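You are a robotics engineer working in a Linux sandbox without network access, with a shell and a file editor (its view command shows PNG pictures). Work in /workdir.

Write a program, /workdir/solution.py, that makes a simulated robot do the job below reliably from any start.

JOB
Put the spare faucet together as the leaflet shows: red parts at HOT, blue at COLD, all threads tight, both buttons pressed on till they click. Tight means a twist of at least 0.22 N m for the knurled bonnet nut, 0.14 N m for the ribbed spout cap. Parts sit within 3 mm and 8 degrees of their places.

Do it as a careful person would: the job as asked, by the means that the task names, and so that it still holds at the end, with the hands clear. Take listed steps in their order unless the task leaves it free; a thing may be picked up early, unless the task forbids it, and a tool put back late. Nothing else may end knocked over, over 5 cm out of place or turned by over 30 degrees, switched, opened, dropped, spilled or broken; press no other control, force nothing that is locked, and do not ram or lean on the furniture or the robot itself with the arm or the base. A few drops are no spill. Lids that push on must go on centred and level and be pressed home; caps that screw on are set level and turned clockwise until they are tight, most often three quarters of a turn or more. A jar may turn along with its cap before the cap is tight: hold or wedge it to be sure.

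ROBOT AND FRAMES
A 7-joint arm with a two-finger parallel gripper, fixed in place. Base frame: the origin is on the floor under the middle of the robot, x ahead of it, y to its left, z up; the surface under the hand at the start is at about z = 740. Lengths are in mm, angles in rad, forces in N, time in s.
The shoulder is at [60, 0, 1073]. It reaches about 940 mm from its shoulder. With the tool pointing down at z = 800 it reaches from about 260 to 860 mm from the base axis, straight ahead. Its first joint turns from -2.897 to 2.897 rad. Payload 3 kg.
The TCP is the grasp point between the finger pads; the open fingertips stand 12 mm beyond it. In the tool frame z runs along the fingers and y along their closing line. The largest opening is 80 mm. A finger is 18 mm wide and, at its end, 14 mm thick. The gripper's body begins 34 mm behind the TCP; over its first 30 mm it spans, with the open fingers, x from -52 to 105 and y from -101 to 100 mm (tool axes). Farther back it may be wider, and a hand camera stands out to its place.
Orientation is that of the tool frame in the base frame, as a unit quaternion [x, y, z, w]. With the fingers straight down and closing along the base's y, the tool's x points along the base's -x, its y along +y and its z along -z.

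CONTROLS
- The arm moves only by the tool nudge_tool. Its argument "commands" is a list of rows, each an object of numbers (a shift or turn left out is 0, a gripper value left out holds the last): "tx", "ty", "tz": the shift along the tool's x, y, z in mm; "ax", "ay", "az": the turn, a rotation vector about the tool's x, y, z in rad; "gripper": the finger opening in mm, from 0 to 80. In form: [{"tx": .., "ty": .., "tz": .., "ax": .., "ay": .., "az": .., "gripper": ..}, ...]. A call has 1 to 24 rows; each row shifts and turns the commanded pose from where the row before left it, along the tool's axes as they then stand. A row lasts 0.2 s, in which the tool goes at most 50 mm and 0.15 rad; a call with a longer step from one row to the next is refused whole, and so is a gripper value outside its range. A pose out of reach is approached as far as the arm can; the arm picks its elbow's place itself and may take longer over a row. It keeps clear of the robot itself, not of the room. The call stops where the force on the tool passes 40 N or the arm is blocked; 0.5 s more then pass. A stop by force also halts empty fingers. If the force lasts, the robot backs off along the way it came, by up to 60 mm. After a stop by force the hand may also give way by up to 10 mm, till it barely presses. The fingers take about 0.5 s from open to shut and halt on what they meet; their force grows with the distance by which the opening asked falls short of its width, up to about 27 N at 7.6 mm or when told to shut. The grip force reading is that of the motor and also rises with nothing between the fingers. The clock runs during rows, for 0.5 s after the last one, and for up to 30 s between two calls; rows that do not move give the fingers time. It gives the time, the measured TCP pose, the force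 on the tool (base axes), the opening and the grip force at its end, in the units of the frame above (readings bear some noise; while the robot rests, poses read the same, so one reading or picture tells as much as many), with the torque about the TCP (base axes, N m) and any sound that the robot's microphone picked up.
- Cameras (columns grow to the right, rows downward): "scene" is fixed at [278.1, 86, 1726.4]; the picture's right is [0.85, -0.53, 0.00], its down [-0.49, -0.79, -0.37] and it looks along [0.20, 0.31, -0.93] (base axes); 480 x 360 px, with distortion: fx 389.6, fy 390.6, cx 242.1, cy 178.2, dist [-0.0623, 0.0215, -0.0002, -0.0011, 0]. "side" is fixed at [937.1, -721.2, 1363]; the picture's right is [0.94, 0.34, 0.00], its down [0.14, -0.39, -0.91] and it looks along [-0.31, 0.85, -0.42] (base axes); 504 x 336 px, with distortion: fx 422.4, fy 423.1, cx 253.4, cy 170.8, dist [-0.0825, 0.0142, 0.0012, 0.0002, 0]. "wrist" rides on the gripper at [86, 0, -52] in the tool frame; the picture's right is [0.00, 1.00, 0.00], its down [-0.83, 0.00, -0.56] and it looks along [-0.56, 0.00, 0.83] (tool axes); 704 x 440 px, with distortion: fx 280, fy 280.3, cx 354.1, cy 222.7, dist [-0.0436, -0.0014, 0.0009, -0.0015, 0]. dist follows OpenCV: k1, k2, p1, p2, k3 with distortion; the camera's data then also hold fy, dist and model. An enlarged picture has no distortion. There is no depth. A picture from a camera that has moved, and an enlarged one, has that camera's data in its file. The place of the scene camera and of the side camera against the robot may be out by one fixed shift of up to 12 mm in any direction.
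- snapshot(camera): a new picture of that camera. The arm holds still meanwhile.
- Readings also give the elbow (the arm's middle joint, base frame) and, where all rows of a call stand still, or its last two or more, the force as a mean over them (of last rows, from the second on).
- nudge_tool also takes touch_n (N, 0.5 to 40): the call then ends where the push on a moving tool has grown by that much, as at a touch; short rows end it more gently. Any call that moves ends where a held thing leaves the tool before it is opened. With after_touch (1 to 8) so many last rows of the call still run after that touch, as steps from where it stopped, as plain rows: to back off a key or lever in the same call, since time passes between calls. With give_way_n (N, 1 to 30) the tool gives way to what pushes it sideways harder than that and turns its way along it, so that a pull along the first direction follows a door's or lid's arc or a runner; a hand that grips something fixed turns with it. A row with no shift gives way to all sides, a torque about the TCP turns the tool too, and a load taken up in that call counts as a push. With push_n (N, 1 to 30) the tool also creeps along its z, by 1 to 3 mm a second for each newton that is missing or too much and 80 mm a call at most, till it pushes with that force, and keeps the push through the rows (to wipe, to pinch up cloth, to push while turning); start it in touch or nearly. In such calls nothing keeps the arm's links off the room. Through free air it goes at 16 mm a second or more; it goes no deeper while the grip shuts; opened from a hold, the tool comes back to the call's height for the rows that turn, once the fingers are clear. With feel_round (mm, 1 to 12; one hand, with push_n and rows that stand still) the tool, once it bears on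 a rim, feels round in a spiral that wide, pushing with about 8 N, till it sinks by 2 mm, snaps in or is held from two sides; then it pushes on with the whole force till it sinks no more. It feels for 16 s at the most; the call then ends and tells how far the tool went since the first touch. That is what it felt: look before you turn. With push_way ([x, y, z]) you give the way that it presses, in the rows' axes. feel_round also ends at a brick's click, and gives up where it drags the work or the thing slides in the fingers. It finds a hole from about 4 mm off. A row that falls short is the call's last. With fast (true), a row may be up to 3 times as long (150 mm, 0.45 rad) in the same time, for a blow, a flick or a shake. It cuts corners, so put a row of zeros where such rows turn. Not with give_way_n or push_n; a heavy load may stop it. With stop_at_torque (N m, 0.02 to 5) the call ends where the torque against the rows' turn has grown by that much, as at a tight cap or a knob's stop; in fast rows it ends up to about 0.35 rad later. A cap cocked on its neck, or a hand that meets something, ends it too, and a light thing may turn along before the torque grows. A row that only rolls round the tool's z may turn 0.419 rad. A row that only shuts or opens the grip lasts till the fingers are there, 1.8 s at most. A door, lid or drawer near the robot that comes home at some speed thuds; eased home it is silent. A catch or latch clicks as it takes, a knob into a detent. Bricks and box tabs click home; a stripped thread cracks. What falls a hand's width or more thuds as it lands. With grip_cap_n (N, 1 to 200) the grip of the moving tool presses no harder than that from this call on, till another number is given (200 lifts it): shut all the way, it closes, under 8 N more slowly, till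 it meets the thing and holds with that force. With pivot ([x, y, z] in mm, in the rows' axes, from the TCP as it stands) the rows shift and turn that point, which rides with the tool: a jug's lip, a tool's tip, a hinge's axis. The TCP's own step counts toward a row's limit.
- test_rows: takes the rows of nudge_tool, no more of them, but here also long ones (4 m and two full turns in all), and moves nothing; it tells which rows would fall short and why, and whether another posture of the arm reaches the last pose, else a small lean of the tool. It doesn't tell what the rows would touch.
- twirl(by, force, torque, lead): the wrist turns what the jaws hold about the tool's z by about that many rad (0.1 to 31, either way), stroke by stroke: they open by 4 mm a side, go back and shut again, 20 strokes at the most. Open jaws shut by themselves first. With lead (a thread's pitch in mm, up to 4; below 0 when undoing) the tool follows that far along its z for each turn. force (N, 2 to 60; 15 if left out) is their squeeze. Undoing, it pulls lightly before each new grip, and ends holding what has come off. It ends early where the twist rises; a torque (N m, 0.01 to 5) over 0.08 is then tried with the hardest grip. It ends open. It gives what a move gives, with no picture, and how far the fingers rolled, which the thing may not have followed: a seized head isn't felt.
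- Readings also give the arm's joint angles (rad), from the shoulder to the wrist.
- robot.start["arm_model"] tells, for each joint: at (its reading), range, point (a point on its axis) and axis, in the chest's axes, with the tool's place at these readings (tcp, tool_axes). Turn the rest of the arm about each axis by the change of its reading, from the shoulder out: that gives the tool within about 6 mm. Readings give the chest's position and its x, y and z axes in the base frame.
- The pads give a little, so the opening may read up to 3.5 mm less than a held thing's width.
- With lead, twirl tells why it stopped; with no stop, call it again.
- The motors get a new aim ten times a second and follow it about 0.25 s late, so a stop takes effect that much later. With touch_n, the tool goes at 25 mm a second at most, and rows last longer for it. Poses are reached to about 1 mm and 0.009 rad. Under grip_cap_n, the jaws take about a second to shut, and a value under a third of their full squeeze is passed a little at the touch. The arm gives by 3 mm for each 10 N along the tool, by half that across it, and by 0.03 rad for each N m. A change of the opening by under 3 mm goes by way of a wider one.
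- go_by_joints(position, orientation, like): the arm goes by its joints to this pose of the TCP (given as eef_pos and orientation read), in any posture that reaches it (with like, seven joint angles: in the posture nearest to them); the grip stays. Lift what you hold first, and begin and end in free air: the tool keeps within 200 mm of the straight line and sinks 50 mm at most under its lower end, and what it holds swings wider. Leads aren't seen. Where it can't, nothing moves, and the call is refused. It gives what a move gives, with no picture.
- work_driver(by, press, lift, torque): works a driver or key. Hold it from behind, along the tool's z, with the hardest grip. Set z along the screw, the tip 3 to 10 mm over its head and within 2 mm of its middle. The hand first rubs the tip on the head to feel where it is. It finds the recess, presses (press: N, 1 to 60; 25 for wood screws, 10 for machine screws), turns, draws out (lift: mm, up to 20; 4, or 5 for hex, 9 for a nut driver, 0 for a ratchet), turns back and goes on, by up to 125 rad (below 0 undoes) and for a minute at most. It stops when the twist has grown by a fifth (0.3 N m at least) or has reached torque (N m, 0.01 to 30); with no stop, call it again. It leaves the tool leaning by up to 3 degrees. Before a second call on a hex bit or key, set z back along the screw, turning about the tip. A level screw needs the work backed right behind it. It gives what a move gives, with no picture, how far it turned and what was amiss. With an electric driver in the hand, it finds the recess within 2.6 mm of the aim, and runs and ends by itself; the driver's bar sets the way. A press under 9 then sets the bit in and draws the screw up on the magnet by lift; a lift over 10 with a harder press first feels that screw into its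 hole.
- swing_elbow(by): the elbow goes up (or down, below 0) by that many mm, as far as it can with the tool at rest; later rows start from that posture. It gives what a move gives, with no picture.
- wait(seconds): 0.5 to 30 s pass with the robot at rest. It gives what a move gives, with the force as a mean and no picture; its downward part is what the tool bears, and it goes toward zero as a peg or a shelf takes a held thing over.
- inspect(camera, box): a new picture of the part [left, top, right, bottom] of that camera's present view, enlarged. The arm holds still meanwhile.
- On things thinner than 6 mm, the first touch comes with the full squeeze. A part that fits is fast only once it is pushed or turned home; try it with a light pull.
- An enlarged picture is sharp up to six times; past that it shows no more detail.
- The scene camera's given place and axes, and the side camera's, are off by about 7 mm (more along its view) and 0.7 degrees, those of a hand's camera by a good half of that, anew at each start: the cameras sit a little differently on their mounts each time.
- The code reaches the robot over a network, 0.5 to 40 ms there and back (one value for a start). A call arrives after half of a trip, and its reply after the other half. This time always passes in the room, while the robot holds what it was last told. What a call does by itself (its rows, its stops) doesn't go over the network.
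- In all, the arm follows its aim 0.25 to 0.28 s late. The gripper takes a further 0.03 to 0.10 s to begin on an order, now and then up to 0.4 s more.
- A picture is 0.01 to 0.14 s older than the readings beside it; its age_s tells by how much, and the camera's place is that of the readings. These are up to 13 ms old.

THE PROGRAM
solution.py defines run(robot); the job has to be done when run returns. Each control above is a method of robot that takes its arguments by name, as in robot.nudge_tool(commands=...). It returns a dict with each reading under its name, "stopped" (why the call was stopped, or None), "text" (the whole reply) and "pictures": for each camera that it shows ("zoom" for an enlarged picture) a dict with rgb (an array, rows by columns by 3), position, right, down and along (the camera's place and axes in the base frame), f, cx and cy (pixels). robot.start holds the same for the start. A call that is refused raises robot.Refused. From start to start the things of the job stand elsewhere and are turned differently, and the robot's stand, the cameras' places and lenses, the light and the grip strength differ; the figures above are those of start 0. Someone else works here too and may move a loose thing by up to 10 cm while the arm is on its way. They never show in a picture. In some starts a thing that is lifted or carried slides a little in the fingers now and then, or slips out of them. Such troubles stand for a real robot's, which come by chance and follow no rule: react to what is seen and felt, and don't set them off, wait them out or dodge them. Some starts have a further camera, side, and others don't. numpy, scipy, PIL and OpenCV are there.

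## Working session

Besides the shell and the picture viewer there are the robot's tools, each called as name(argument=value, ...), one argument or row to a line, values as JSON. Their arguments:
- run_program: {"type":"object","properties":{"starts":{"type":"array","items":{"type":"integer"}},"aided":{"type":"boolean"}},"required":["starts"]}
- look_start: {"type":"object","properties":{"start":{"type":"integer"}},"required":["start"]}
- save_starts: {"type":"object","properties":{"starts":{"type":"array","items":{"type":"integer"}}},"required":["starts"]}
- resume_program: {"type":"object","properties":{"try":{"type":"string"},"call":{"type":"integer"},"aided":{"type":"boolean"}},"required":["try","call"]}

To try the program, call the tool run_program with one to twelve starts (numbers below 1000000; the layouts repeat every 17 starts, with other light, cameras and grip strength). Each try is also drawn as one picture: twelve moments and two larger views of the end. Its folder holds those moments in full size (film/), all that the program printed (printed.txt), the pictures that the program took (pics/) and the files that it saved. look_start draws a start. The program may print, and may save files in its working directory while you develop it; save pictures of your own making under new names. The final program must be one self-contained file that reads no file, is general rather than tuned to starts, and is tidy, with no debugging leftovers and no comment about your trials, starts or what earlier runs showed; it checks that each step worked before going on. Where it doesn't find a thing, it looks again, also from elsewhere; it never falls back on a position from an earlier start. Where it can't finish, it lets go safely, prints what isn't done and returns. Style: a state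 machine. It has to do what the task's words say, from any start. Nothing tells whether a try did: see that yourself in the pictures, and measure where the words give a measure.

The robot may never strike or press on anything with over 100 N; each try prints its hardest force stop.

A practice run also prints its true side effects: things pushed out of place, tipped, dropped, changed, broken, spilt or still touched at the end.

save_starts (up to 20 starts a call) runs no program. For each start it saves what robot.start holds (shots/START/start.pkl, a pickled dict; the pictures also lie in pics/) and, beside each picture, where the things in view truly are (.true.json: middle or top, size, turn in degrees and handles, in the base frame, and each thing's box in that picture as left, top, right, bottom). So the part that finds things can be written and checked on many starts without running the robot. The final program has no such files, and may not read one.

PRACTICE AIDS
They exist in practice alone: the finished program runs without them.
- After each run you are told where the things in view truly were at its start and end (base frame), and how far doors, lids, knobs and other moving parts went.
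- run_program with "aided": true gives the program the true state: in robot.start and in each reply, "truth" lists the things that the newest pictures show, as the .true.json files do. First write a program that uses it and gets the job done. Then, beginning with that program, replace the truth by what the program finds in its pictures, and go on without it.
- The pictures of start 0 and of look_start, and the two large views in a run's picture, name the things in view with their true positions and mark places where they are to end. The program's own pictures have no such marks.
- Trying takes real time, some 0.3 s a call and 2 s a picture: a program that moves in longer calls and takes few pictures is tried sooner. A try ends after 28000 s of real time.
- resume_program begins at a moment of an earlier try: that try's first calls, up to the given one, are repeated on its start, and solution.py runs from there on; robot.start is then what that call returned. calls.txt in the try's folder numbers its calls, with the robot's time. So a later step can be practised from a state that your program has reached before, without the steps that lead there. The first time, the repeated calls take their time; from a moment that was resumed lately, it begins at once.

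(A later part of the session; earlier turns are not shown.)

```bash
cd /workdir && cat src/50_room.py src/60_find.py | head -c 29000
```

```text
# ------------------------------------------------------------------ the room

TABLE = 740.0
FAR = 2000.0
WALL_GAP, RAIL_GAP, RAIL_HEIGHT = 19.0, 2.0, 105.0
LEAFLET_SLOPE, LEAFLET_LENGTH = pose(turn=(0, -0.98, 0)), 330.0
AMPLE = 10.0


def opened(mask, size):
    return cv2.morphologyEx(mask.astype(np.uint8), cv2.MORPH_OPEN, np.ones((size, size), np.uint8)) > 0


def blobs_of(mask, least=1):
    """The (row, column) lists of a mask's connected parts, the largest first."""
    _, labels, stats, _ = cv2.connectedComponentsWithStats(mask.astype(np.uint8))
    order = 1 + np.argsort(-stats[1:, cv2.CC_STAT_AREA])
    return [np.argwhere(labels == k) for k in order if stats[k, cv2.CC_STAT_AREA] >= least]


class Chart:
    """A plan of the table round the faucet, as some pictures and an earlier chart show it."""

    CELL, HALF = 3.0, 280

    def __init__(self, body, views, earlier=None):
        self.body = body
        steps = self.CELL * np.arange(-self.HALF, self.HALF + 1)
        self.grid = carry(body, lattice(steps, steps, [0])[:, :, 0])
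        self.bare = self.bare_in(views)
        self.pale = np.any([view.tints_at(self.grid) == WHITE for view in views], axis=0)
        if earlier:
            self.bare, self.pale = self.bare | earlier.bare, self.pale | earlier.pale
        self.pale &= ~self.bare
        top = self.place(blobs_of(opened(self.bare, 5))[0])
        self.low, self.high = top.min(0), top.max(0)

    def bare_in(self, views):
        return np.any([opened(view.tints_at(self.grid) == GREEN, 2) for view in views], axis=0)

    def place(self, cells):
        return (np.asarray(cells, float) - self.HALF) * self.CELL

    def spans(self, points, margin=0):
        """Which of the points are over the table."""
        local = carry(inverse(self.body), points)[..., :2]
        return np.all((local > self.low + margin) & (local < self.high - margin), axis=-1)

    def walls(self):
        """All beyond the table counts as a wall with a rail on it, except on the robot's side."""
        span = (-FAR, FAR)
        return [(Shape(Block(xs, ys, (bottom, FAR))), self.body)
                for gap, bottom in ((WALL_GAP, -FAR), (RAIL_GAP, RAIL_HEIGHT))
                for xs, ys in (((self.high[0] + gap, FAR), span),
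                               (span, (self.high[1] + gap, FAR)),
                               (span, (-FAR, self.low[1] - gap)))]

    def leaflets(self, known):
        """Leaflets behind the faucet, told by a long straight foot with table before it and paper beyond."""
        feet = []
        for angle in np.radians(np.arange(-35, 35.1, 1.0)):
            turn = cv2.getRotationMatrix2D((self.HALF, self.HALF), -np.degrees(angle), 1)
            bare, pale = (cv2.warpAffine(layer.astype(np.float32), turn, layer.shape)
                          for layer in (self.bare, self.pale))
            sheet = np.roll(cv2.blur(pale, (15, 21)), -11, 0) > 0.6
            length = (np.roll(bare, 1, 0) * np.roll(pale, -1, 0) * sheet).sum(1) * self.CELL
            for row in np.flatnonzero(length > 130):
                paper = cv2.blur(pale[row + 1:row + 4].mean(0, keepdims=True), (5, 1)) > 0.4
                run = blobs_of(paper)[0][:, 1]
                feet.append((length[row], angle, self.place(row), self.place([run.min(), run.max()])))
        found = list(known)
        for _, angle, ahead, ends in sorted(feet, key=lambda foot: -foot[0]):
            foot = self.body @ spin(angle) @ pose((ahead, 0, 0))
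            middle = carry(foot, (0, ends.mean(), 0))
            if ahead > 60 and ends[1] - ends[0] > 170 and distance_to(found, middle[None]) > 40:
                sheet = Block((0, LEAFLET_LENGTH), ends, (-6, 0), frame=LEAFLET_SLOPE)
                prop = Block((LEAFLET_LENGTH - 6, LEAFLET_LENGTH), ends, (-300, 0), frame=LEAFLET_SLOPE)
                found.append((Shape(sheet, prop), foot))
        return found

    def ramps(self, leaflets):
        """Wherever else the back of the table has not been seen, a further leaflet may stand."""
        first = self.HALF + 20
        hidden = cv2.morphologyEx((~self.bare[first:]).astype(np.uint8), cv2.MORPH_OPEN, np.ones((35, 23)))
        feet = self.place(np.stack([first + hidden.argmax(0), np.arange(hidden.shape[1])], axis=1))
        points = carry(self.body, feet @ np.eye(2, 3))
        doubtful = self.spans(points, 5) & (distances_to(leaflets, points, 50) > 45)
        steps = feet[:, 0] // 40
        runs = [feet[blob[:, 1]] for step in np.unique(steps) for blob in blobs_of((doubtful & (steps == step))[None], 4)]
        return [(Shape(Block((0, LEAFLET_LENGTH), (-5, 5) + run[[0, -1], 1], (-150, 0), frame=LEAFLET_SLOPE)),
                 self.body @ pose((run[:, 0].min(), 0, 0))) for run in runs]

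    def clutter(self, views, known):
        """Boxes round whatever covers the table and is none of the known things."""
        strange = np.zeros_like(self.bare)
        for view in views:
            odd = view.tints != UNSEEN
            for shape, frame in known:
                odd &= ~view.cover(shape, frame, 4)
            strange |= remap(odd.astype(np.uint8), view.project(self.grid), cv2.INTER_NEAREST) > 0
        strange &= ~self.bare_in(views) & self.spans(self.grid, 10)
        patches = []
        for blob in blobs_of(opened(strange, 3)):
            tiles = (blob - blob.min(0)) // 50 @ (1, 100)
            patches += [self.place(blob[tiles == tile]) for tile in np.unique(tiles)]
        return [self.box_round(points) for points in patches]

    def tiles(self):
        """Boxes that cover the whole table: what has not been looked at may hold anything."""
        corners = lattice(*(spaced(low, high, 110) for low, high in zip(self.low, self.high)), [0])[:, :, 0, :2]
        return [self.box_round(corners[row:row + 2, column:column + 2].reshape(-1, 2))
                for row, column in np.ndindex(corners[1:, 1:, 0].shape)]

    def box_round(self, points):
        """A box over some points of the chart, the higher the wider they spread."""
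        middle, sides, angle = cv2.minAreaRect(points.astype(np.float32))
        xs, ys = ((-side / 2 - 2, side / 2 + 2) for side in sides)
        box = Shape(Block(xs, ys, (0, np.clip(1.2 * min(sides), 35, 85))))
        return box, self.body @ pose((*middle, 0)) @ spin(np.radians(angle))


def distance_to(things, points, limit=50.0):
    """The least distance, up to a limit, from the points to any of the (shape, pose) pairs."""
    low, high = points.min(0, initial=np.inf), points.max(0, initial=-np.inf)
    for shape, frame in things:
        middle = carry(frame, shape.middle)
        if np.maximum(low - middle, middle - high).max() < shape.size + limit:
            limit = distances_to([(shape, frame)], points, limit).min()
    return limit


def distances_to(things, points, limit):
    """Each point's distance, up to a limit, from the nearest of the (shape, pose) pairs."""
    distances = np.full(points.shape[:-1], float(limit))
    for shape, frame in things:
        near = np.linalg.norm(points - carry(frame, shape.middle), axis=-1) < shape.size + limit
        if near.any():
            distances[near] = np.minimum(distances[near], shape.distance(carry(inverse(frame), points[near])))
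    return distances


def best_of(options, *clearances):
    """Of (cost, choice) pairs, the choice whose least clearance less its cost is best; None if none is clear."""
    def merit(spare):
        return spare - 3 / spare if spare > 0 else -np.inf

    best, top = None, -np.inf
    for cost, choice in sorted(options, key=lambda option: option[0]):
        spare = AMPLE
        for clearance in clearances:
            if merit(spare) - cost > top:
                spare = min(spare, clearance(choice))
        if merit(spare) - cost > top:
            best, top = choice, merit(spare) - cost
    return best


class Room:
    """What the arm has to keep clear of, as lists of (shape, pose) pairs."""

    def __init__(self):
        self.furniture, self.clutter = [], []

    def clearance(self, tools, gap, things, load=NO_POINTS, least=0):
        """The room to spare round the hand, and round a load (points in its frame), at these poses.
        Clutter may be no more than shade, so it always leaves a trace of room."""
        fingers = np.concatenate([load, *(finger.skin for finger in finger_shapes(round(gap)))])
        spare = AMPLE
        for tool in tools:
            tips = carry(tool, fingers)
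            arm = np.concatenate([carry(tool, hand_points()), carry(wrist_of(tool), FOREARM_POINTS)])
            if tips[len(load):, 2].min() < TABLE + 1 or arm[:, 2].min() < TABLE + 1:
                return -np.inf
            low = arm[arm[:, 2] < TABLE + 130]
            spare = min(spare, (distance_to(self.furniture, np.concatenate([tips, arm])) - 2) / 3,
                        distance_to(things, tips, 12) - 1, distance_to(things, low, 14) - 3,
                        max(distance_to(self.clutter, np.concatenate([tips, low]), AMPLE), 0.1))
            if spare <= least:
                break
        return spare


# ------------------------------------------------------------ finding things

def spot_body(view):
    """The likeliest pose of the faucet in a wide picture: a pale deck on wood on the table; and a score."""
    steps = np.arange(-900, 901, 5.0)
    grid = lattice(steps, steps, [TABLE + 38])[:, :, 0]
    tints = view.tints_at(grid)
    layers = [np.isin(tints, kinds).astype(np.float32) for kinds in ((WHITE, BRASS), (WOOD, BRASS), (GREEN,))]
    near = lattice(*[np.arange(-180, 181, 5.0)] * 2, [0])[:, :, 0]
    best, top = None, 0.0
    for yaw in np.arange(0, np.pi, np.pi / 48):
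        across, along, _ = abs(carry(spin(-yaw), near)).transpose(2, 0, 1)
        out = np.maximum(across - 42, along - 135)
        zones = (across < 22) & (along < 120), (out < 0) & (across > 27), (out > 12) & (out < 28)
        score = np.prod([cv2.filter2D(layer, -1, zone / zone.sum(), borderType=cv2.BORDER_CONSTANT)
                         for layer, zone in zip(layers, zones)], axis=0)
        if score.max() > top:
            at = grid.reshape(-1, 3)[score.argmax()] - 38 * UP
            best, top = pose(at) @ spin(bearing(at) + wrap(yaw - bearing(at), np.pi)), float(score.max())
    return best, top


def dots_in(view, tint):
    """The places of round spots of this tint that are as large as the HOT and COLD dots."""
    places = []
    for blob in blobs_of(opened(view.tints == tint, 2), 20):
        points = view.on_level(blob[:, ::-1], TABLE + DOT_HEIGHT)
        spread = 2 * np.sqrt(abs(np.linalg.eigvalsh(np.cov(points[:, :2].T))))
        if 4.0 < spread[0] and spread[1] < 8.5:
            places.append(points.mean(0))
    return places


def body_by_dots(view, rough):
    """The faucet's pose from its two dots, and the side (1 or -1 along its y) that is HOT."""
    best, least = (None, 0), 70.0
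    for red in dots_in(view, RED):
        for blue in dots_in(view, BLUE):
            hot = 1 if (red - blue) @ rough[:3, 1] > 0 else -1
            body = (pose((red + blue) / 2) @ spin(heading(hot * (red - blue)) - np.pi / 2)
                    @ pose((DOT_AHEAD, 0, -DOT_HEIGHT)))
            miss = (0.5 * np.linalg.norm(body[:3, 3] - rough[:3, 3]) + 60 * (1 - tint_share(view, BODY, body))
                    + 3 * abs(np.linalg.norm(red - blue) - 2 * VALVE_SPAN))
            if miss < least:
                best, least = (body, hot), miss
    return best


def calibrate(views, body, hot):
    """Sets the hand camera's mounting error from close pictures of the faucet; returns the faucet's pose."""
    camera = views[0].camera
    slack = np.array([4, 4, 4, 0.01, 0.01, 0.01, 20, 20, 0.7, 0.05])

    def apply(x):
        x = x * slack
        camera.error = pose(x[:3], x[3:6])
        return pose((*(body[:2, 3] + x[6:8]), TABLE + x[8]), body[:3, :3]) @ spin(x[9])

    def misses(x, marks, error):
        frame = apply(x)
        return np.concatenate([x, *(((view.project(carry(frame, points)) - pixels) * ways).sum(1) / error
                                    for view, points, pixels, ways in marks)])

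    x, marks = np.zeros(10), []
    for view in views:
        for tint, side in ((RED, hot), (BLUE, -hot)):
            dot = np.array([-DOT_AHEAD, side * VALVE_SPAN, DOT_HEIGHT])
            marks += [(view, [dot, dot], view.project(place), np.eye(2) / view.scale(place))
                      for place in dots_in(view, tint) if np.linalg.norm(place - carry(body, dot)) < 25]
    x = least_squares(misses, x, args=(marks, 0.3), loss="soft_l1").x
    for reach in (1.5, 0.8, 0.5):
        frame, marks = apply(x), []
        for view in views:
            points, pixels, normals = view.outline(BODY, frame)
            if len(points):
                scale = view.scale(points.mean(0))
                offsets, clear = view.nearest_edges(pixels, normals, max(reach * scale, 1.3))
                marks.append((view, carry(inverse(frame), points), pixels + offsets[:, None] * normals,
                              normals * clear[:, None] / scale))
        x = least_squares(misses, x, args=(marks, 0.3), loss="cauchy", f_scale=0.6).x
    return apply(x)


@dataclass(eq=False)
class Part:
    """A part that was seen: where it is, and how well the pictures bore that out."""
    kind: Kind
    frame: np.ndarray
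    score: float = 1.0

    @property
    def thing(self):
        return self.kind.shape, self.frame

    @property
    def middle(self):
        return carry(self.frame, self.kind.shape.middle)

    @property
    def tilt(self):
        return angle_between(self.frame[:3, :3] @ self.kind.up, UP)

    def stands(self, floor):
        return self.tilt < 0.05 and abs(self.frame[2, 3] - floor) < 1

    def near(self, other):
        return np.linalg.norm(self.middle - other.middle) < 11

    def gap_to(self, other):
        return distance_to([other.thing], carry(self.frame, self.kind.shape.skin))


def swept(views, kind, frame, shifts, others=()):
    """The part at the one of these shifts where its edges match best."""
    scores = sum(sweep(view, kind.shape, frame, shifts, others) for view in views)
    return Part(kind, pose(shifts[scores.argmax()]) @ frame, scores.max())


def quarter_turn(views, shape, frame, others):
    """A shape with fourfold symmetry, turned about its axis to where its edges match best."""
    frames = [fit(views, shape, frame @ spin(angle), (0.7, 0.7, 0, 0, 0, 0.2), 1.0, others, axes=frame)
              for angle in np.arange(8) * np.pi / 16]
    return max(frames, key=lambda at: sum(edge_share(view, shape, at, others) or 0 for view in views))


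def refined(views, kind, frame, slack, others):
    """The part that the pictures show close to this pose."""
    frame = fit(views, kind.shape, frame, slack, 1.5, others)
    if kind is ACRYLIC_KNOB and likeness(views, KNOB, frame, others) > 0.3:
        frame = quarter_turn(views, KNOB, frame, others)
    return Part(kind, frame, likeness(views, kind.shape, frame, others))


def laid(shape, turn, place):
    """The pose of a shape that has this turn and lies on a level with its middle over a place."""
    offset = carry(turn, shape.middle) * [1, 1, 0] + UP * carry(turn, shape.hull)[:, 2].min()
    return pose(place - offset) @ turn


def showing(views, shape, frame, most=3):
    """The views that show a shape best."""
    def merit(view):
        share = view.in_sight(carry(frame, shape.hull[::7]), []).mean()
        return (share > 0.55) * share ** 3 * view.scale(frame[:3, 3]) * unit(view.eye - frame[:3, 3])[2]
    merits = np.array([merit(view) for view in views])
    return [views[k] for k in np.argsort(-merits)[:most] if merits[k] > max(0.3 * merits.max(), 0.2)]


def unexplained(view, tint, known):
    mask = view.tints == tint
    for shape, frame in known:
        mask &= ~view.cover(shape, frame, 0)
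    return opened(mask, 2)


def perches(view, mask, kind, chart, known, aloft):
    """Places on the table, or aloft on the flat top of a known thing, from which a part could reach into a mask."""
    floor = chart.body[2, 3]
    stride = max(1, round(2 * view.scale(view.on_level(view.extent / 2, floor))))
    near = cv2.dilate(mask[::stride, ::stride], np.ones((int(kind.shape.size) | 1,) * 2, np.uint8))
    pixels, groups = np.argwhere(near)[:, ::-1] * stride, []
    for height in LEDGES if aloft else [0]:
        places = view.on_level(pixels, floor + height + kind.shape.size) - kind.shape.size * UP
        clear = np.min([shape.distance(carry(inverse(frame), places + 4 * UP)) for shape, frame in known], axis=0)
        groups.append(places[chart.spans(places) & (clear > 3) & ((clear < 5) | (height == 0))])
    return np.concatenate(groups)[:30000]


def seeds(view, kind, turns, chart, known, aloft):
    """Poses with one of these turns at which a part would have its own tint, grouped by place."""
    mask = unexplained(view, kind.tint, () if aloft else known).astype(np.uint8)
    places = perches(view, mask, kind, chart, known, aloft)
    frames = [laid(kind.shape, turn, np.zeros(3)) for turn in turns]
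    points, normals, tints = kind.shape.spots
    shares = np.zeros((len(turns), len(places) + 1))
    for share, frame in zip(shares, frames if len(places) else ()):
        tops = points[(normals @ frame[2, :3] > 0.6) & (tints == kind.tint)]
        tops = carry(frame, tops[np.linspace(0, len(tops) - 1, 30).astype(int)])
        share[:-1] = remap(mask, view.project(places[:, None] + tops), cv2.INTER_NEAREST).mean(1)
    groups = []
    while len(groups) < (25 if len(turns) == 1 else 8) and shares.max() > 0.4:
        away = np.linalg.norm(places - places[shares.max(0).argmax()], axis=1)
        near = np.flatnonzero(away < 8)
        groups.append([pose(places[near[share[near].argmax()]]) @ frame
                       for share, frame in zip(shares, frames) if share[near].max() > 0.7 * shares.max()])
        shares[:, np.flatnonzero(away < 14)] = 0
    return groups


def find_round(views, kind, chart, known, fallen, aloft):
    """All that looks like a part of this round kind: standing or fallen, on the table or aloft."""
    turns = [spin(yaw) @ pose(turn=(0, tilt, 0)) for tilt in (kind.tilts[1:] if fallen else [0.0])
             for yaw in (np.arange(24) * np.pi / 12 if np.sin(tilt) > 0.1 else [0.0])]
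    shifts, leads = patch(9.0, 0.9), []
    for view in views:
        for frames in seeds(view, kind, turns, chart, known, aloft):
            others = [thing for thing in known if distance_to([thing], frames[0][None, :3, 3]) < 45]
            tries = [swept([view], kind, frame, shifts, others) for frame in frames]
            leads += sorted(tries, key=lambda part: -part.score)[:3]
    parts = []
    for lead in sorted(leads, key=lambda part: -part.score)[:18] if fallen else apart(leads, 5.0)[:8]:
        near = showing(views, kind.shape, lead.frame)
        parts.append(refined(near, kind, lead.frame, LYING if fallen else ON_TABLE, known))
    return [part for part in parts if not aloft or distance_to(known, carry(part.frame, kind.shape.skin)) > -2.5]


def apart(parts, distance):
    """The parts, best first, without those that lie within a distance of a better one."""
    kept = []
    for part in sorted(parts, key=lambda part: -part.score):
        if all(np.linalg.norm(part.middle - other.middle) > distance for other in kept):
            kept.append(part)
    return kept


def streaks(view, floor, known):
    """The two ends (at about the tube's height) of each long, narrow, pale streak in a picture."""
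    scale = view.scale(view.on_level(view.extent / 2, floor + 25))
    depth = cv2.distanceTransform(unexplained(view, WHITE, known).astype(np.uint8), cv2.DIST_L2, 5) / scale
    ridge = (depth > 4) & (depth < 11.5) & (depth > cv2.dilate(depth, np.ones((5, 5), np.uint8)) - 0.9 / scale)
    lines = cv2.HoughLinesP(ridge.astype(np.uint8), 1, np.pi / 360, int(50 * scale), None, 70 * scale, 8 * scale)
    found = []
    for line in () if lines is None else lines:
        start, end = view.on_level(line.reshape(2, 2), floor + 25)
        points = view.on_level(np.argwhere(ridge)[:, ::-1], floor + 25) - (start + end) / 2
        points = points[(np.linalg.norm(np.cross(points, unit(end - start)), axis=1) < 3)
                        & (np.linalg.norm(points, axis=1) < 75)] + (start + end) / 2
        way = np.linalg.svd(points - points.mean(0), full_matrices=False)[2][0]
        if all(np.linalg.norm(points.mean(0) - other) > 25 for other, _ in found):
            found.append((points.mean(0), way))
    return found


def find_spout(views, floor, known):
    """All that looks like the spout, however it lies: its tube is tried along each pale streak."""
    tube = inverse(pose((TUBE_START + TUBE_END) / 2) @ swing((1, 0, 0), TUBE_END - TUBE_START))
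    leads = []
    for view in views:
        for middle, way in streaks(view, floor, known)[:3]:
            ray = unit(view.eye - middle)
            shifts = lattice(np.arange(-24, 25, 1.5), [-1.2, 0, 1.2], np.arange(-12, 33, 6)).reshape(-1, 3)
            shifts = shifts @ np.array([way, unit(np.cross(ray, way)), ray / ray[2]])
            tries = []
            for sign, rise, roll in lattice((-1, 1), (-0.05, 0.12, 0.32), (0, -0.4, 0.4, -1.57, 1.57)).reshape(-1, 3):
                along = unit(sign * way + rise * ray / ray[2])
                frame = (pose(middle) @ spin(heading(along)) @ pose(turn=(0, -np.arcsin(along[2]), 0))
                         @ pose(turn=(roll, 0, 0)) @ tube)
                tries.append(swept([view], SWING_SPOUT, frame, shifts))
            for part in sorted(tries, key=lambda part: -part.score)[:2]:
                frame = fit([view], SPOUT, part.frame, ANYHOW, 3.0, known)
                leads.append((likeness([view], SPOUT, frame, known), view, frame))
    parts = []
    for _, view, frame in sorted(leads, key=lambda lead: -lead[0])[:4]:
        near = showing(views, SPOUT, frame, 4) or [view]
        middle = frame @ inverse(tube)
        way, ray = middle[:3, 0], unit(view.eye - middle[:3, 3])
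        across = unit(np.cross(ray, way))
        shifts = lattice(np.arange(-3, 4, 1.5), [-1, 0, 1], np.arange(-21, 22, 1.5)).reshape(-1, 3) @ [way, across, ray]
        tries = []
        for rise in np.arange(-0.2, 0.21, 0.04):
            tries.append(swept(near, SWING_SPOUT, turned(frame, middle[:3, 3], rise * across), shifts))
        standing = turned(frame, middle[:3, 3], turn_of(swing(frame[:3, :3] @ SWING_SPOUT.up, UP)))
        standing = pose(ray / ray[2] * (floor - carry(standing, SPOUT.hull)[:, 2].min())) @ standing
        for frame in (max(tries, key=lambda part: part.score).frame, fit(near, SPOUT, standing, LYING, 4.0, known)):
            frame = fit(near, SPOUT, fit(near, SPOUT, frame, ANYHOW, 3.0, known), ANYHOW, 1.5, known)
            sunk = floor - carry(frame, SPOUT.hull)[:, 2].min()
            parts.append(Part(SWING_SPOUT, frame, likeness(near, SPOUT, frame, known) - 0.02 * max(sunk - 2, 0)))
    return parts


def settled(views, part, floor, others):
    """A part as close pictures show it near its last place."""
    kind = part.kind
    frame, parts = swept(views, kind, part.frame, patch(9.0, 0.7), others).frame, []
    for slack in (ON_TABLE, ANYHOW)[:len(views)]:
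        parts.append(refined(views, kind, fit(views, kind.shape, frame, slack, 2.0, others), slack, others))
        frame = parts[-1].frame
    return parts[0] if part.stands(floor) and parts[0].score > parts[-1].score - 0.1 else parts[-1]


def find_again(views, part, floor, others):
    """The same, but the part may turn out to be the other way round than it seemed from afar."""
    kind = part.kind
    if not views:
        return Part(kind, part.frame, 0.0)
    parts = [settled(views, part, floor, others)]
    if not kind.either_way_up and kind is not SWING_SPOUT:
        over = turned(parts[0].frame, parts[0].middle, np.pi * parts[0].frame[:3, 0])
        parts.append(settled(views, Part(kind, over), floor, others))
    return max(parts, key=lambda part: evidence(views, *part.thing, others) + 3 * np.cos(part.tilt))


def has_moved(view, part, others):
    """Whether a picture that should show a part in its place does not."""
    if edge_share(view, *part.thing, others) is None:
        return False
    seen = swept([view], part.kind, part.frame, patch(9.0, 0.7), others)
    seen.frame = fit([view], *seen.thing, ON_TABLE, 1.5, others)
    aside = np.linalg.norm(np.cross(seen.middle - part.middle, unit(part.middle - view.eye)))
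    return aside > 2.2 or (edge_share(view, *seen.thing, others) or 0) < 0.35


def find_in_hand(view, kind, frame, others):
    """The pose of a held part that may have slid or swung between the pads; None if it is not seen."""
    pads = backed(view.tool, -PAD_MIDDLE)
    shifts = patch(9.0, 0.7, pads[:3, [0, 2]].T)
    tries = [swept([view], kind, turned(frame, pads[:3, 3], angle * pads[:3, 1]), shifts, others)
             for angle in np.arange(-0.48, 0.5, 0.08)]
    starts = [frame, *(part.frame for part in sorted(tries, key=lambda part: -part.score)[:2])]
    fits = [fit([view], kind.shape, start, SLID, 1.5, others, axes=pads, prior=frame) for start in starts]
    shares = [edge_share(view, kind.shape, at, others) or 0.0 for at in (frame, *fits)]
    shares[0] += 0.1
    frame = (frame, *fits)[np.argmax(shares)]
    if kind in CARTRIDGES.values():
        stem = quarter_turn([view], STEM, frame, others)
        if (edge_share(view, STEM, stem, others) or 0) > 0.78:
            frame = frame @ spin(wrap(4 * turn_of(inverse(frame) @ stem)[2]) / 4)
    return frame if max(shares) > 0.3 else None


def find_on_post(views, kind, home, others, cocked=False):
    """A part on its post, level or cocked, at the height at which the pictures bear it out best."""
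    parts, middle = [Part(kind, home, 0.0)], carry(home, kind.shape.middle * UP)
    frames = [turned(home, middle, 0.3 * level(yaw)) for yaw in np.arange(8) * np.pi / 4] if cocked else [home]
    slack = (1.5, 1.5, 3, 0.15, 0.15, 0) if cocked else (0.15, 0.15, 3, 0, 0, 0.05 * (kind.ways < 24))
    for start, low in product(frames, np.arange(-1, kind.meets - kind.home + 3, 8)) if views else ():
        frame = swept(views, kind, start, np.arange(low, low + 8, 0.5)[:, None] * UP, others).frame
        frame = fit(views, kind.shape, frame, slack, 1.2, others, axes=pose(frame[:3, 3]))
        parts.append(Part(kind, frame, likeness(views, kind.shape, frame, others) - 0.1 * cocked))
    return max(parts, key=lambda part: part.score)


def find_swung(view, home, others):
    """The pose of the spout on its post, wherever it has swung."""
    frame = max((home @ spin(angle) for angle in np.arange(-2.5, 2.5, 0.012)),
                key=lambda at: tint_share(view, SPOUT, at) * sweep(view, SPOUT, at, patch(1.0)).max())
    return fit([view], SPOUT, frame, (0.1, 0.1, 0.1, 0, 0, 0.05), 1.5, others, axes=pose(frame[:3, 3]))


def find_rest(views, floor, known):
    """The wooden spout rest as a list of one (shape, pose) pair, or of none."""
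    found, top = [], 0.3
    for view in views:
        wood = unexplained(view, WOOD, known).astype(np.uint8)
        for blob in blobs_of(cv2.morphologyEx(opened(wood, 4) * wood, cv2.MORPH_CLOSE, np.ones((35, 35))), 1500)[:3]:
            points = view.on_level(blob[::5, ::-1], floor + 9)
            spread, ways = np.linalg.eigh(np.cov(points[:, :2].T))
            if not (9 ** 2 < spread[0] < 16 ** 2 and 22 ** 2 < spread[1] < 65 ** 2):
                continue
            for yaw in heading(ways[:, 0]) + np.array([0, np.pi]):
                frame = pose(points.mean(0) - 9 * UP) @ spin(yaw)
                shifts = carry(spin(yaw), lattice(np.arange(-5, 6), np.arange(-60, 61), [0]).reshape(-1, 3))
                frame = pose(shifts[sweep(view, SPOUT_REST, frame, shifts).argmax()]) @ frame
                frame = fit([view], SPOUT_REST, frame, (5, 5, 0, 0, 0, 0.1), 4.0)
                score = likeness(showing(views, SPOUT_REST, frame), SPOUT_REST, frame)
                if score > top:
                    found, top = [(SPOUT_REST, frame)], score
    return found
```

```bash
cd /workdir && cat src/50_room.py src/60_find.py | tail -c +29001; cat src/65_bench.py
```

```text
# ----------------------------------------------------------------- the bench

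class Trouble(Exception):
    """A move or a check went wrong; the message tells how."""


class Bench:
    """The arm among the things on the table: what is known of them, and how to get about."""

    def __init__(self, robot):
        self.arm, self.room = Arm(robot), Room()
        self.body, self.chart = None, None
        self.leaflets, self.ramps, self.rest = [], [], []
        self.loose, self.fitted = [], []
        self.mirages, self.bad_grasps = [], []
        self.surveys = self.parkings = 0

    @property
    def floor(self):
        """The height of the table as the hand camera sees it."""
        return self.body[2, 3]

    @property
    def ahead(self):
        return heading(self.body[:3, 0])

    @property
    def open_place(self):
        """A place in front of the faucet where the hand can turn freely."""
        place = carry(self.body, (-120, 0, 0))
        return place + level(bearing(place)) * max(0, 450 - np.linalg.norm((place - SHOULDER)[:2]))

    def things(self, without=None):
        parts = [part.thing for part in self.fitted + self.loose if part is not without]
        return [(BODY, self.body), *self.rest, *parts]

    def turning(self, tool):
        """How far the wrist has to turn to get to a pose."""
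        return abs(twist_of(tool) - twist_of(self.arm.aim))

    def route(self, goal, load=NO_POINTS, gap=None):
        """The corners of a way to a pose through free air, no higher and no further round than it must be; or None."""
        start, width, things = self.arm.aim, max(self.arm.gap, gap or 0), self.things()
        middle, routes = self.open_place, [(0.0, [goal])]
        for extra, steepness in product((0, 30, 60, 100, 160), (0, 20)):
            height = max(start[2, 3], goal[2, 3]) + extra
            ways = [steepness * UP - tool[:3, 2] for tool in (start, goal)]
            up, over = (pose(way * (height - tool[2, 3]) / max(way[2], 0.7)) @ tool
                        for tool, way in zip((start, goal), ways))
            routes.append((0.5 + extra / 80, [up, over, goal]))
            for share in (0, 1):
                turns = [pose((*middle[:2], height)) @ spin(share * wrap(bearing(middle) - bearing(tool[:3, 3])))
                         @ pose(turn=tool[:3, :3]) for tool in (up, over)]
                routes.append((2 + extra / 80, [up, *turns, over, goal]))

        def clearance(route):
            path = [tool for a, b in zip([start, *route], route) for tool in glide(a, b, 15.0, 0.15)]
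            path = list(dropwhile(lambda tool: not in_reach(tool, slack=1) or backs_out(tool), path))
            if not all(in_reach(tool, slack=1) for tool in path):
                return -np.inf
            path = [raised(tool, -min(8, mismatch(tool, start) / 3, mismatch(tool, goal) / 3)) for tool in path]
            return self.room.clearance(path, width, things, load, least=-1) + 1

        def backs_out(tool):
            change = inverse(start) @ tool
            return np.allclose(change, pose(np.clip(change[2, 3], -35, 0) * UP), atol=0.05)

        return best_of(routes, clearance)

    def travel(self, goal, load=NO_POINTS, gap=None):
        route = self.route(goal, load, gap)
        if route is None:
            raise Trouble("there is no clear way for the hand")
        self.go(*route, step=30 if len(load) else 45, gap=gap, settle=1)
        if self.arm.contortion > 0.45:
            self.arm.call("swing_elbow", by=300)

    def unwind(self, load=NO_POINTS):
        """Gives a contorted arm its plain posture back, high over the table."""
        if self.arm.contortion > 1.1:
            toward = bearing(carry(self.body, (0, -250, 0)))
            plain = tool_pose(SHOULDER + 430 * level(toward), toward)
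            with suppress(Trouble):
                self.travel(plain, load)
            if self.arm.tool[2, 3] > TABLE + 120:
                self.arm.call("go_by_joints", position=plain[:3, 3].tolist(), like=[toward, -0.3, 0, 2.4, 0, 1.1, 0],
                              orientation=Rotation.from_matrix(plain[:3, :3]).as_quat().tolist())
                self.arm.aim = self.arm.tool

    def go(self, *goals, **options):
        """A move that nothing should stop."""
        stopped = self.arm.move(*goals, **options)
        if np.linalg.norm(self.arm.tool[:3, 3] - goals[-1][:3, 3]) > 2.5:
            self.arm.aim = self.arm.tool
        if stopped or mismatch(self.arm.tool, goals[-1]) > 13:
            raise Trouble(f"a move fell short ({stopped or 'out of reach'})")

    def view_from(self, target, distance, wishes):
        """Takes the camera to the best of some (cost, yaw, slant) views of a target; tells if one was clear."""
        tools = [(cost, vantage(target, distance, yaw, slant)) for cost, yaw, slant in wishes]
        tool = best_of([(cost + 0.5 * self.turning(tool), tool) for cost, tool in tools if in_reach(tool, slack=-1)],
                       lambda tool: self.room.clearance([raised(tool, -15)], 80, self.things()) - 3)
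        if tool is not None:
            self.travel(tool, gap=80)
        return tool is not None

    def view_from_above(self, target, distance, squarely=0.0):
        """squarely: how much it matters that the picture lies along the table."""
        return self.view_from(target, distance, [(15 * slant + squarely * abs(np.sin(turn)), self.ahead + turn, slant)
                                                 for turn in np.arange(12) * np.pi / 6
                                                 for slant in (0.0, 0.15, 0.3, 0.5, 0.7)])

    def view_about(self, target, distance, yaw, slant):
        return self.view_from(target, distance, [(6 * abs(turn) + 20 * abs(more), yaw + turn, slant + more)
                                                 for turn in np.arange(-0.9, 1, 0.3) for more in (0, -0.15, 0.15)])

    def look_round(self, target, distance, radius, slant):
        """Pictures of a place from three sides; where there is no room for that, from any two."""
        views = []
        for turn in (-1.3, 0.6, 2.5)[::1 if twist_of(self.arm.aim) < 0.6 else -1]:
            if self.view_about(target, distance, bearing(target) + turn, slant):
                views.append(self.arm.look(target, radius))
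        for further in (20, 20, 60, 60, 130, 130):
            wishes = [(12 * abs(other - slant - 0.1), yaw, other)
                      for yaw, other in product(np.arange(18) * np.pi / 9, np.arange(7) * 0.15)
                      if all(angle_between(sight(yaw, other), target - view.eye) > slant for view in views)]
            if len(views) < 2 and self.view_from(target, distance + further, wishes):
                views.append(self.arm.look(target, radius))
        return views

    def survey(self, width=400.0, spacing=230.0):
        """Pictures of the table from above, to this width on both sides of the faucet."""
        low, high = np.maximum(self.chart.low + (110, 150), (-310, -width)), self.chart.high - 150
        ys = spaced(low[1], min(high[1], width), spacing)
        targets = [carry(self.body, (x, y, 0)) for row, x in enumerate(spaced(low[0], width - 340, spacing)[::-1])
                   for y in ys[::(-1) ** row]]
        return [self.arm.look(target, 155) for target in targets if self.view_from_above(target, 300, squarely=4)]

    def draw_chart(self, views, earlier=None):
        self.chart = Chart(self.body, views, earlier)
        self.leaflets = self.chart.leaflets(self.leaflets if earlier else ())
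        self.ramps = self.chart.ramps(self.leaflets)
        self.room.furniture = self.chart.walls() + self.leaflets + self.ramps

    def trust(self, part):
        """A find's score, less the further it lies from the faucet, where other kits may be."""
        return part.score - np.interp(np.linalg.norm(part.middle - self.body[:3, 3]), (420, 540), (0, 0.2))

    def convinces(self, part):
        """Whether a close look is proof enough of a part; the longer the search has been, the less it takes."""
        return self.trust(part) > 0.56 - 0.05 * self.surveys

    def take_stock(self, views, wanted, sought=None):
        """Finds the wanted parts (a Counter of kinds) afresh in these views; the sought kind also if it has fallen."""
        if not views:
            return
        self.loose = [part for part in self.loose if not showing(views, *part.thing)]
        known = [(BODY, self.body), *self.leaflets, *(part.thing for part in self.fitted)]
        self.rest = find_rest(views, self.floor, known) or self.rest
        most = wanted + Counter([sought])
        mirages = [part for part in self.mirages if not self.convinces(part)]

        def admit(finds):
            parts, self.loose = self.loose + finds, []
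            for part in sorted(parts, key=self.trust, reverse=True):
                if (self.trust(part) > 0.35 and self.chart.spans(part.middle)
                        and distance_to(self.ramps, part.middle[None]) > -15
                        and sum(other.kind is part.kind for other in self.loose) < most[part.kind]
                        and sum(part.near(other) for other in mirages if other.kind is part.kind) < 2
                        and not any(part.near(other) or part.gap_to(other) < -2.5 for other in self.loose)):
                    self.loose.append(part)

        def sure():
            return [part for part in self.loose if self.trust(part) > 0.52]

        def missing():
            return wanted - Counter(part.kind for part in sure())

        if SWING_SPOUT in missing():
            admit([part for part in find_spout(views, self.floor, known) if part.score > 0.52])
        for aloft, fallen in product((False, True), repeat=2):
            others = known + self.rest + [part.thing for part in sure()]
            admit([part for kind in missing() if kind is not SWING_SPOUT and (kind is sought or not aloft + fallen)
                   for part in find_round(views, kind, self.chart, others, fallen, aloft)])
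        unseen = [box for box in self.room.clutter if not showing(views, *box)]
        self.room.clutter = unseen + self.chart.clutter(views, self.things() + self.leaflets)

    def hiding_places(self):
        """Where a part may have been overlooked: among the unexplained things, and beside the large ones."""
        places = [frame[:3, 3] for _, frame in self.room.clutter]
        places.sort(key=lambda place: np.linalg.norm(place - self.body[:3, 3]))
        places = [place for place in places if np.linalg.norm(place - self.body[:3, 3]) < 330 + 100 * self.surveys]
        for shape, frame in self.things()[::-1]:
            half = 0.7 * shape.size * np.eye(3)[np.ptp(shape.hull, axis=0).argmax()]
            places += [carry(frame, shape.middle + side * half) for side in (-1, 1) if shape.size > 50]
        return [place for k, place in enumerate(places)
                if all(np.linalg.norm((place - other)[:2]) > 40 for other in places[:k])]


# ---------------------------------------------------------- planning a grasp

HOVER = 70.0
DRAG_OPENING = 50
CELL = 12.0
RIGHTING_SHARES = (1, 0.94, 0.88, 0.82, 0.76, 0.7, 0)


@dataclass(eq=False)
class Grasp:
    """A way to take a part: its pose in the tool's frame, the width held, and the opening before."""
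    held: np.ndarray
    width: float
    opening: float

    def tool_at(self, frame):
        return frame @ inverse(self.held)


def lowest(tool, gap):
    """The heights of the lowest point of the fingers, and of the rest of the hand."""
    return (min(carry(tool, finger.hull)[:, 2].min() for finger in finger_shapes(round(gap))),
            carry(tool, hand_points())[:, 2].min())


def grasps_of(part, hold, turns=24, skews=(0.0,)):
    """(cost, grasp) pairs for one hold of a part: in so many turns about its axis, and so far askew to it."""
    at, axis = carry(part.frame, hold.at), part.frame[:3, :3] @ hold.axis
    upright = abs(axis[2]) > 0.99
    across = part.frame[:3, 1] if upright else unit(np.cross(UP, axis))
    depth = hold.depth if upright else min(hold.depth, 6.0)
    ground = max(TABLE, carry(part.frame, part.kind.shape.hull)[:, 2].min() - 0.3)
    deepest = max(at[2] + depth - FINGERTIP - 1.0 if abs(axis[2]) > 0.7 else 0, ground + 1.8)
    options = []
    for angle, skew, pitch in product(np.arange(turns) * 2 * np.pi / turns, skews, 0.095 * np.arange(-7, 10)):
        closing = unit(pose(turn=angle * axis)[:3, :3] @ across + skew * axis)
        if abs(closing[2]) > 0.52:
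            continue
        down = unit(closing[2] * closing - UP)
        tool = pose(at, np.array([np.cross(closing, down), closing, down]).T) @ pose(turn=(0, pitch, 0))
        tool = backed(tool, depth)
        for cost, wider in ((0.0, 14), (2.5, 7)) if in_reach(tool) and in_reach(backed(tool, HOVER)) else ():
            lift = max(deepest - lowest(tool, hold.width + wider)[0], 0)
            grasp = Grasp(inverse(pose(lift * down / down[2]) @ tool) @ part.frame, hold.width, hold.width + wider)
            if lift < 7:
                options.append((cost + hold.cost + 6 * abs(closing[2]) + 10 * abs(skew), grasp))
    return options


def lean_of(tool):
    return angle_between(tool[:3, 2], -UP)


class Planner:
    """Chooses how to take a part and how to hold the hand where it is to go."""

    def __init__(self, bench, part):
        self.bench, self.part, self.things = bench, part, bench.things(part)

    def awkwardness(self, grasp):
        """A cost for leaning and turning the hand, and for coming in as it did when a grasp failed."""
        tool = grasp.tool_at(self.part.frame)
        failures = sum(mismatch(tool, other) < 30 for other in self.bench.bad_grasps)
        return 3 * lean_of(tool) + 0.3 * self.bench.turning(tool) + (6 * failures if failures < 2 else np.inf)

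    def room_for_hand(self, grasp):
        tool = grasp.tool_at(self.part.frame)
        shut, spread = (np.concatenate([finger.skin for finger in finger_shapes(round(gap))])
                        for gap in (grasp.width, grasp.opening))
        if distance_to([self.part.thing], carry(tool, shut)) < -2:
            return -np.inf
        way_out = [backed(tool, distance) for distance in (0, 8, 20, 35, HOVER)]
        return min(self.bench.room.clearance(way_out, grasp.opening, self.things),
                   5 * (distance_to([self.part.thing], np.concatenate([carry(at, spread) for at in way_out])) - 1.5),
                   3 * (distance_to([self.part.thing], carry(tool, hand_points())) - 3))

    def room_for_part(self, grasp):
        tool, hull = grasp.tool_at(self.part.frame), self.part.kind.shape.hull
        load = [carry(backed(tool, distance) @ grasp.held, hull) for distance in (8, 20, 35, HOVER)]
        return 4 * distance_to(self.things, np.concatenate(load))

    def sight_to_take(self, grasp):
        """Counts a part that is hidden from the camera on the way in like a lack of room."""
        eye = carry(backed(grasp.tool_at(self.part.frame), 20), CAMERA_MOUNT[:3, 3])
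        points = carry(self.part.frame, self.part.kind.shape.hull[::9])
        hidden = np.any([shape.hides(carry(inverse(frame), points), carry(inverse(frame), eye))
                         for shape, frame in self.things], axis=0)
        return AMPLE - 8 * hidden.mean()

    def seating(self, grasp, seat):
        """The best turn of a seat (a pose on the table under a post) for this grasp, and the room there."""
        kind, twist = self.part.kind, twist_of(grasp.tool_at(self.part.frame))

        def room(frame):
            tools = [grasp.tool_at(raised(frame, height)) for height in (kind.entered, kind.meets + 30)]
            if not all(map(in_reach, tools)):
                return -np.inf
            return 4 * min(self.bench.room.clearance(tools, grasp.width + wider, self.things) for wider in (0, 8))

        frames = [seat @ spin(2 * np.pi * k / kind.ways) for k in range(kind.ways)]
        frame = best_of([(0.3 * abs(twist_of(grasp.tool_at(frame)) - twist), frame) for frame in frames], room)
        return frame, -np.inf if frame is None else room(frame)

    def to_fit(self, seat):
        """A grasp with which the part can go straight onto its seat, or None."""
        options, kind = [], self.part.kind
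        for cost, grasp in grasps_of(self.part, kind.holds[0], 8 if kind is ACRYLIC_KNOB else 24):
            lean = lean_of(grasp.tool_at(seat))
            if lean < 0.3 and self.part.tilt < 0.6:
                options.append((cost + 9 * lean + self.awkwardness(grasp), grasp))
        return best_of(options, self.room_for_hand, self.room_for_part, self.sight_to_take,
                       lambda grasp: self.seating(grasp, seat)[1])

    def rightings(self, grasp):
        """The (cost, tilt, drop) with which this grasp can set the part down, the best first.
        Leaving it as it lies costs more each time."""
        frame, kind = pose(turn=self.part.frame[:3, :3]), self.part.kind
        whole = turn_of(swing(frame[:3, :3] @ kind.up, UP))
        if self.part.tilt > 2.4:
            tool = grasp.tool_at(frame)
            whole = tool[:3, 1] * np.pi / 2 * np.sign(np.cross(tool[:3, 2], -UP) @ tool[:3, 1] + 1e-6)
        options = []
        for share in RIGHTING_SHARES:
            turn = pose(turn=share * whole) @ frame
            tool = grasp.tool_at(laid(kind.shape, turn, np.zeros(3)))
            tips, hand = lowest(tool, grasp.width + 8)
            drop, askew = max(1.8 - tips, 2 - hand, 0), (1 - share) * np.linalg.norm(whole)
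            cost = askew * (10 + 120 * askew) if share else min(30 + 20 * self.bench.parkings, 1 + 99 * askew)
            options.append((cost + drop * (0.8 + drop / 8) + 3 * lean_of(tool), turn, drop))
        return sorted(options, key=lambda option: option[0])

    @cached_property
    def space(self):
        """A coarse grid over the table: its corner in the faucet's frame, and the free room round each node."""
        bench = self.bench
        corner = np.array([*bench.chart.low - CELL, CELL / 2])
        nodes = lattice(*(np.arange(low, high, CELL) for low, high in zip(corner, (*bench.chart.high + 40, 170))))
        return corner, distances_to(self.things + bench.room.clutter + bench.room.furniture,
                                    carry(bench.body, nodes), 60)

    def roominess(self, places, points):
        """For each place, roughly the free room round some points that are shifted there."""
        corner, free = self.space
        nodes = np.round((carry(inverse(self.bench.body), places[:, None] + points) - corner) / CELL).astype(int)
        return free.flat[np.ravel_multi_index(nodes.T, free.shape, mode="clip")].min(0)

    @cached_property
    def open_places(self):
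        """Free places well inside the table's edges, and what it costs to take the part there."""
        chart = self.bench.chart
        places = carry(chart.body, lattice(np.arange(chart.low[0] + 60, 70, 20),
                                           np.arange(max(chart.low[1], -450), chart.high[1] - 90, 20), [0]))
        places = places.reshape(-1, 3)[self.roominess(places.reshape(-1, 3), np.zeros((1, 3))) > 24]
        stretch = np.maximum(abs(np.linalg.norm((places - SHOULDER)[:, :2], axis=1) - 500) - 70, 0)
        brink = sum(~chart.spans(places, margin) for margin in (80, 100, 120, 140))
        return places, np.linalg.norm(places - self.part.middle, axis=1) / 70 + stretch / 12 + brink

    def parking(self, grasp, rank=0):
        """The best pose at which this grasp can set the part down on the table, and the room there.
        A part that is left lying also needs room for the leaning hand that will stand it up."""
        kind, (_, turn, drop), (places, far) = self.part.kind, self.rightings(grasp)[rank], self.open_places
        options = []
        for yaw in np.arange(16) * np.pi / 8:
            part = Part(kind, raised(laid(kind.shape, spin(yaw) @ turn, np.zeros(3)), drop))
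            hull = carry(part.frame, kind.shape.hull[::len(kind.shape.hull) // 30])
            tools = [grasp.tool_at(part.frame)]
            if np.sin(part.tilt) > 0.7:
                tools.append(tool_pose(part.middle, heading(part.frame[:3, :3] @ kind.up) + np.pi, 0.6))
            round_part = self.roominess(places, hull) * self.bench.chart.spans(places[:, None] + hull, 30).all(1)
            round_hand = self.roominess(places, np.concatenate([carry(tool, hand_points()[::9]) for tool in tools]))
            costs = far + np.maximum(55 - round_part, 0) / 4 + np.maximum(25 - round_hand, 0) / 3 + 0.3 * abs(wrap(yaw))
            order = [k for k in np.argsort(costs) if round_part[k] > 12 and round_hand[k] > 4]
            order = (k for k in order[:150:3] if in_reach(pose(places[k]) @ backed(tools[0], HOVER), slack=-1))
            options += [(costs[k] + 15 * (not in_reach(pose(places[k]) @ tools[-1], slack=-2)),
                         pose(places[k]) @ part.frame) for k in islice(order, 4)]

        def room(frame):
            tools = [backed(grasp.tool_at(frame), distance) for distance in (0, 30, HOVER)]
            if not all(in_reach(tool, slack=-1) for tool in tools):
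                return -np.inf
            return 1.25 * (self.bench.room.clearance(tools, grasp.width + 8, self.things, least=2) - 2)

        frame = best_of(options, room)
        return frame, -np.inf if frame is None else room(frame)

    def to_park(self):
        """A grasp with which the part can be set down in the open, upright if that can be done; or None."""
        for turns, skews in ((24, [0.0]), (48, [-0.2, -0.1, 0.0, 0.1, 0.2])):
            options = [(cost + self.rightings(grasp)[0][0] + self.awkwardness(grasp), grasp)
                       for hold in self.part.kind.holds for cost, grasp in grasps_of(self.part, hold, turns, skews)]
            grasp = best_of(options, self.room_for_hand, self.room_for_part, lambda grasp: self.parking(grasp)[1])
            if grasp or len(options) > 300:
                return grasp
        return None

    def to_drag(self):
        """A tool pose with one fingertip on top of the part, and a shift that draws it toward the open; or None."""
        bench, hull = self.bench, carry(self.part.frame, self.part.kind.shape.hull)
        top = hull[hull[:, 2] > hull[:, 2].max() - 1].mean(0)
        others = self.things + bench.room.clutter + bench.room.furniture
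        gap = min(distance_to(others, hull) - 1, 2)
        shifts = [(4 * abs(turn) + (60 - length) / 8, length * level(heading(bench.open_place - top) + turn))
                  for turn in np.arange(-1.4, 1.5, 0.2) for length in (30, 45, 60)]
        shifts = [(cost, shift) for cost, shift in shifts if bench.chart.spans(top + 1.5 * shift)
                  and all(distance_to(others, hull + share * shift) > gap for share in np.linspace(0.1, 1, 10))]
        options = []
        for twist, lean, veer in product(np.arange(*TWIST_RANGE, 0.2), 0.15 * np.arange(6), (-0.5, 0, 0.5, np.pi)):
            tool = swing(-UP, sight(bearing(top) + veer, lean)) @ tool_pose((0, 0, 0), bearing(top) + twist)
            for finger in finger_shapes(DRAG_OPENING):
                tip = carry(tool, finger.hull)
                at = pose(top + UP - tip[tip[:, 2] < tip[:, 2].min() + 1].mean(0)) @ tool
                if in_reach(at) and bench.room.clearance([at, backed(at, HOVER)], DRAG_OPENING, self.things) > 0:
                    options += [(cost + 3 * lean, (at, shift)) for cost, shift in shifts if in_reach(pose(shift) @ at)]

        def room(choice):
            tools = [pose(share * choice[1]) @ choice[0] for share in (0, 0.3, 0.6, 1)]
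            return 2 * bench.room.clearance([*tools, backed(choice[0], 25)], DRAG_OPENING, self.things)

        return best_of(options, room)
```

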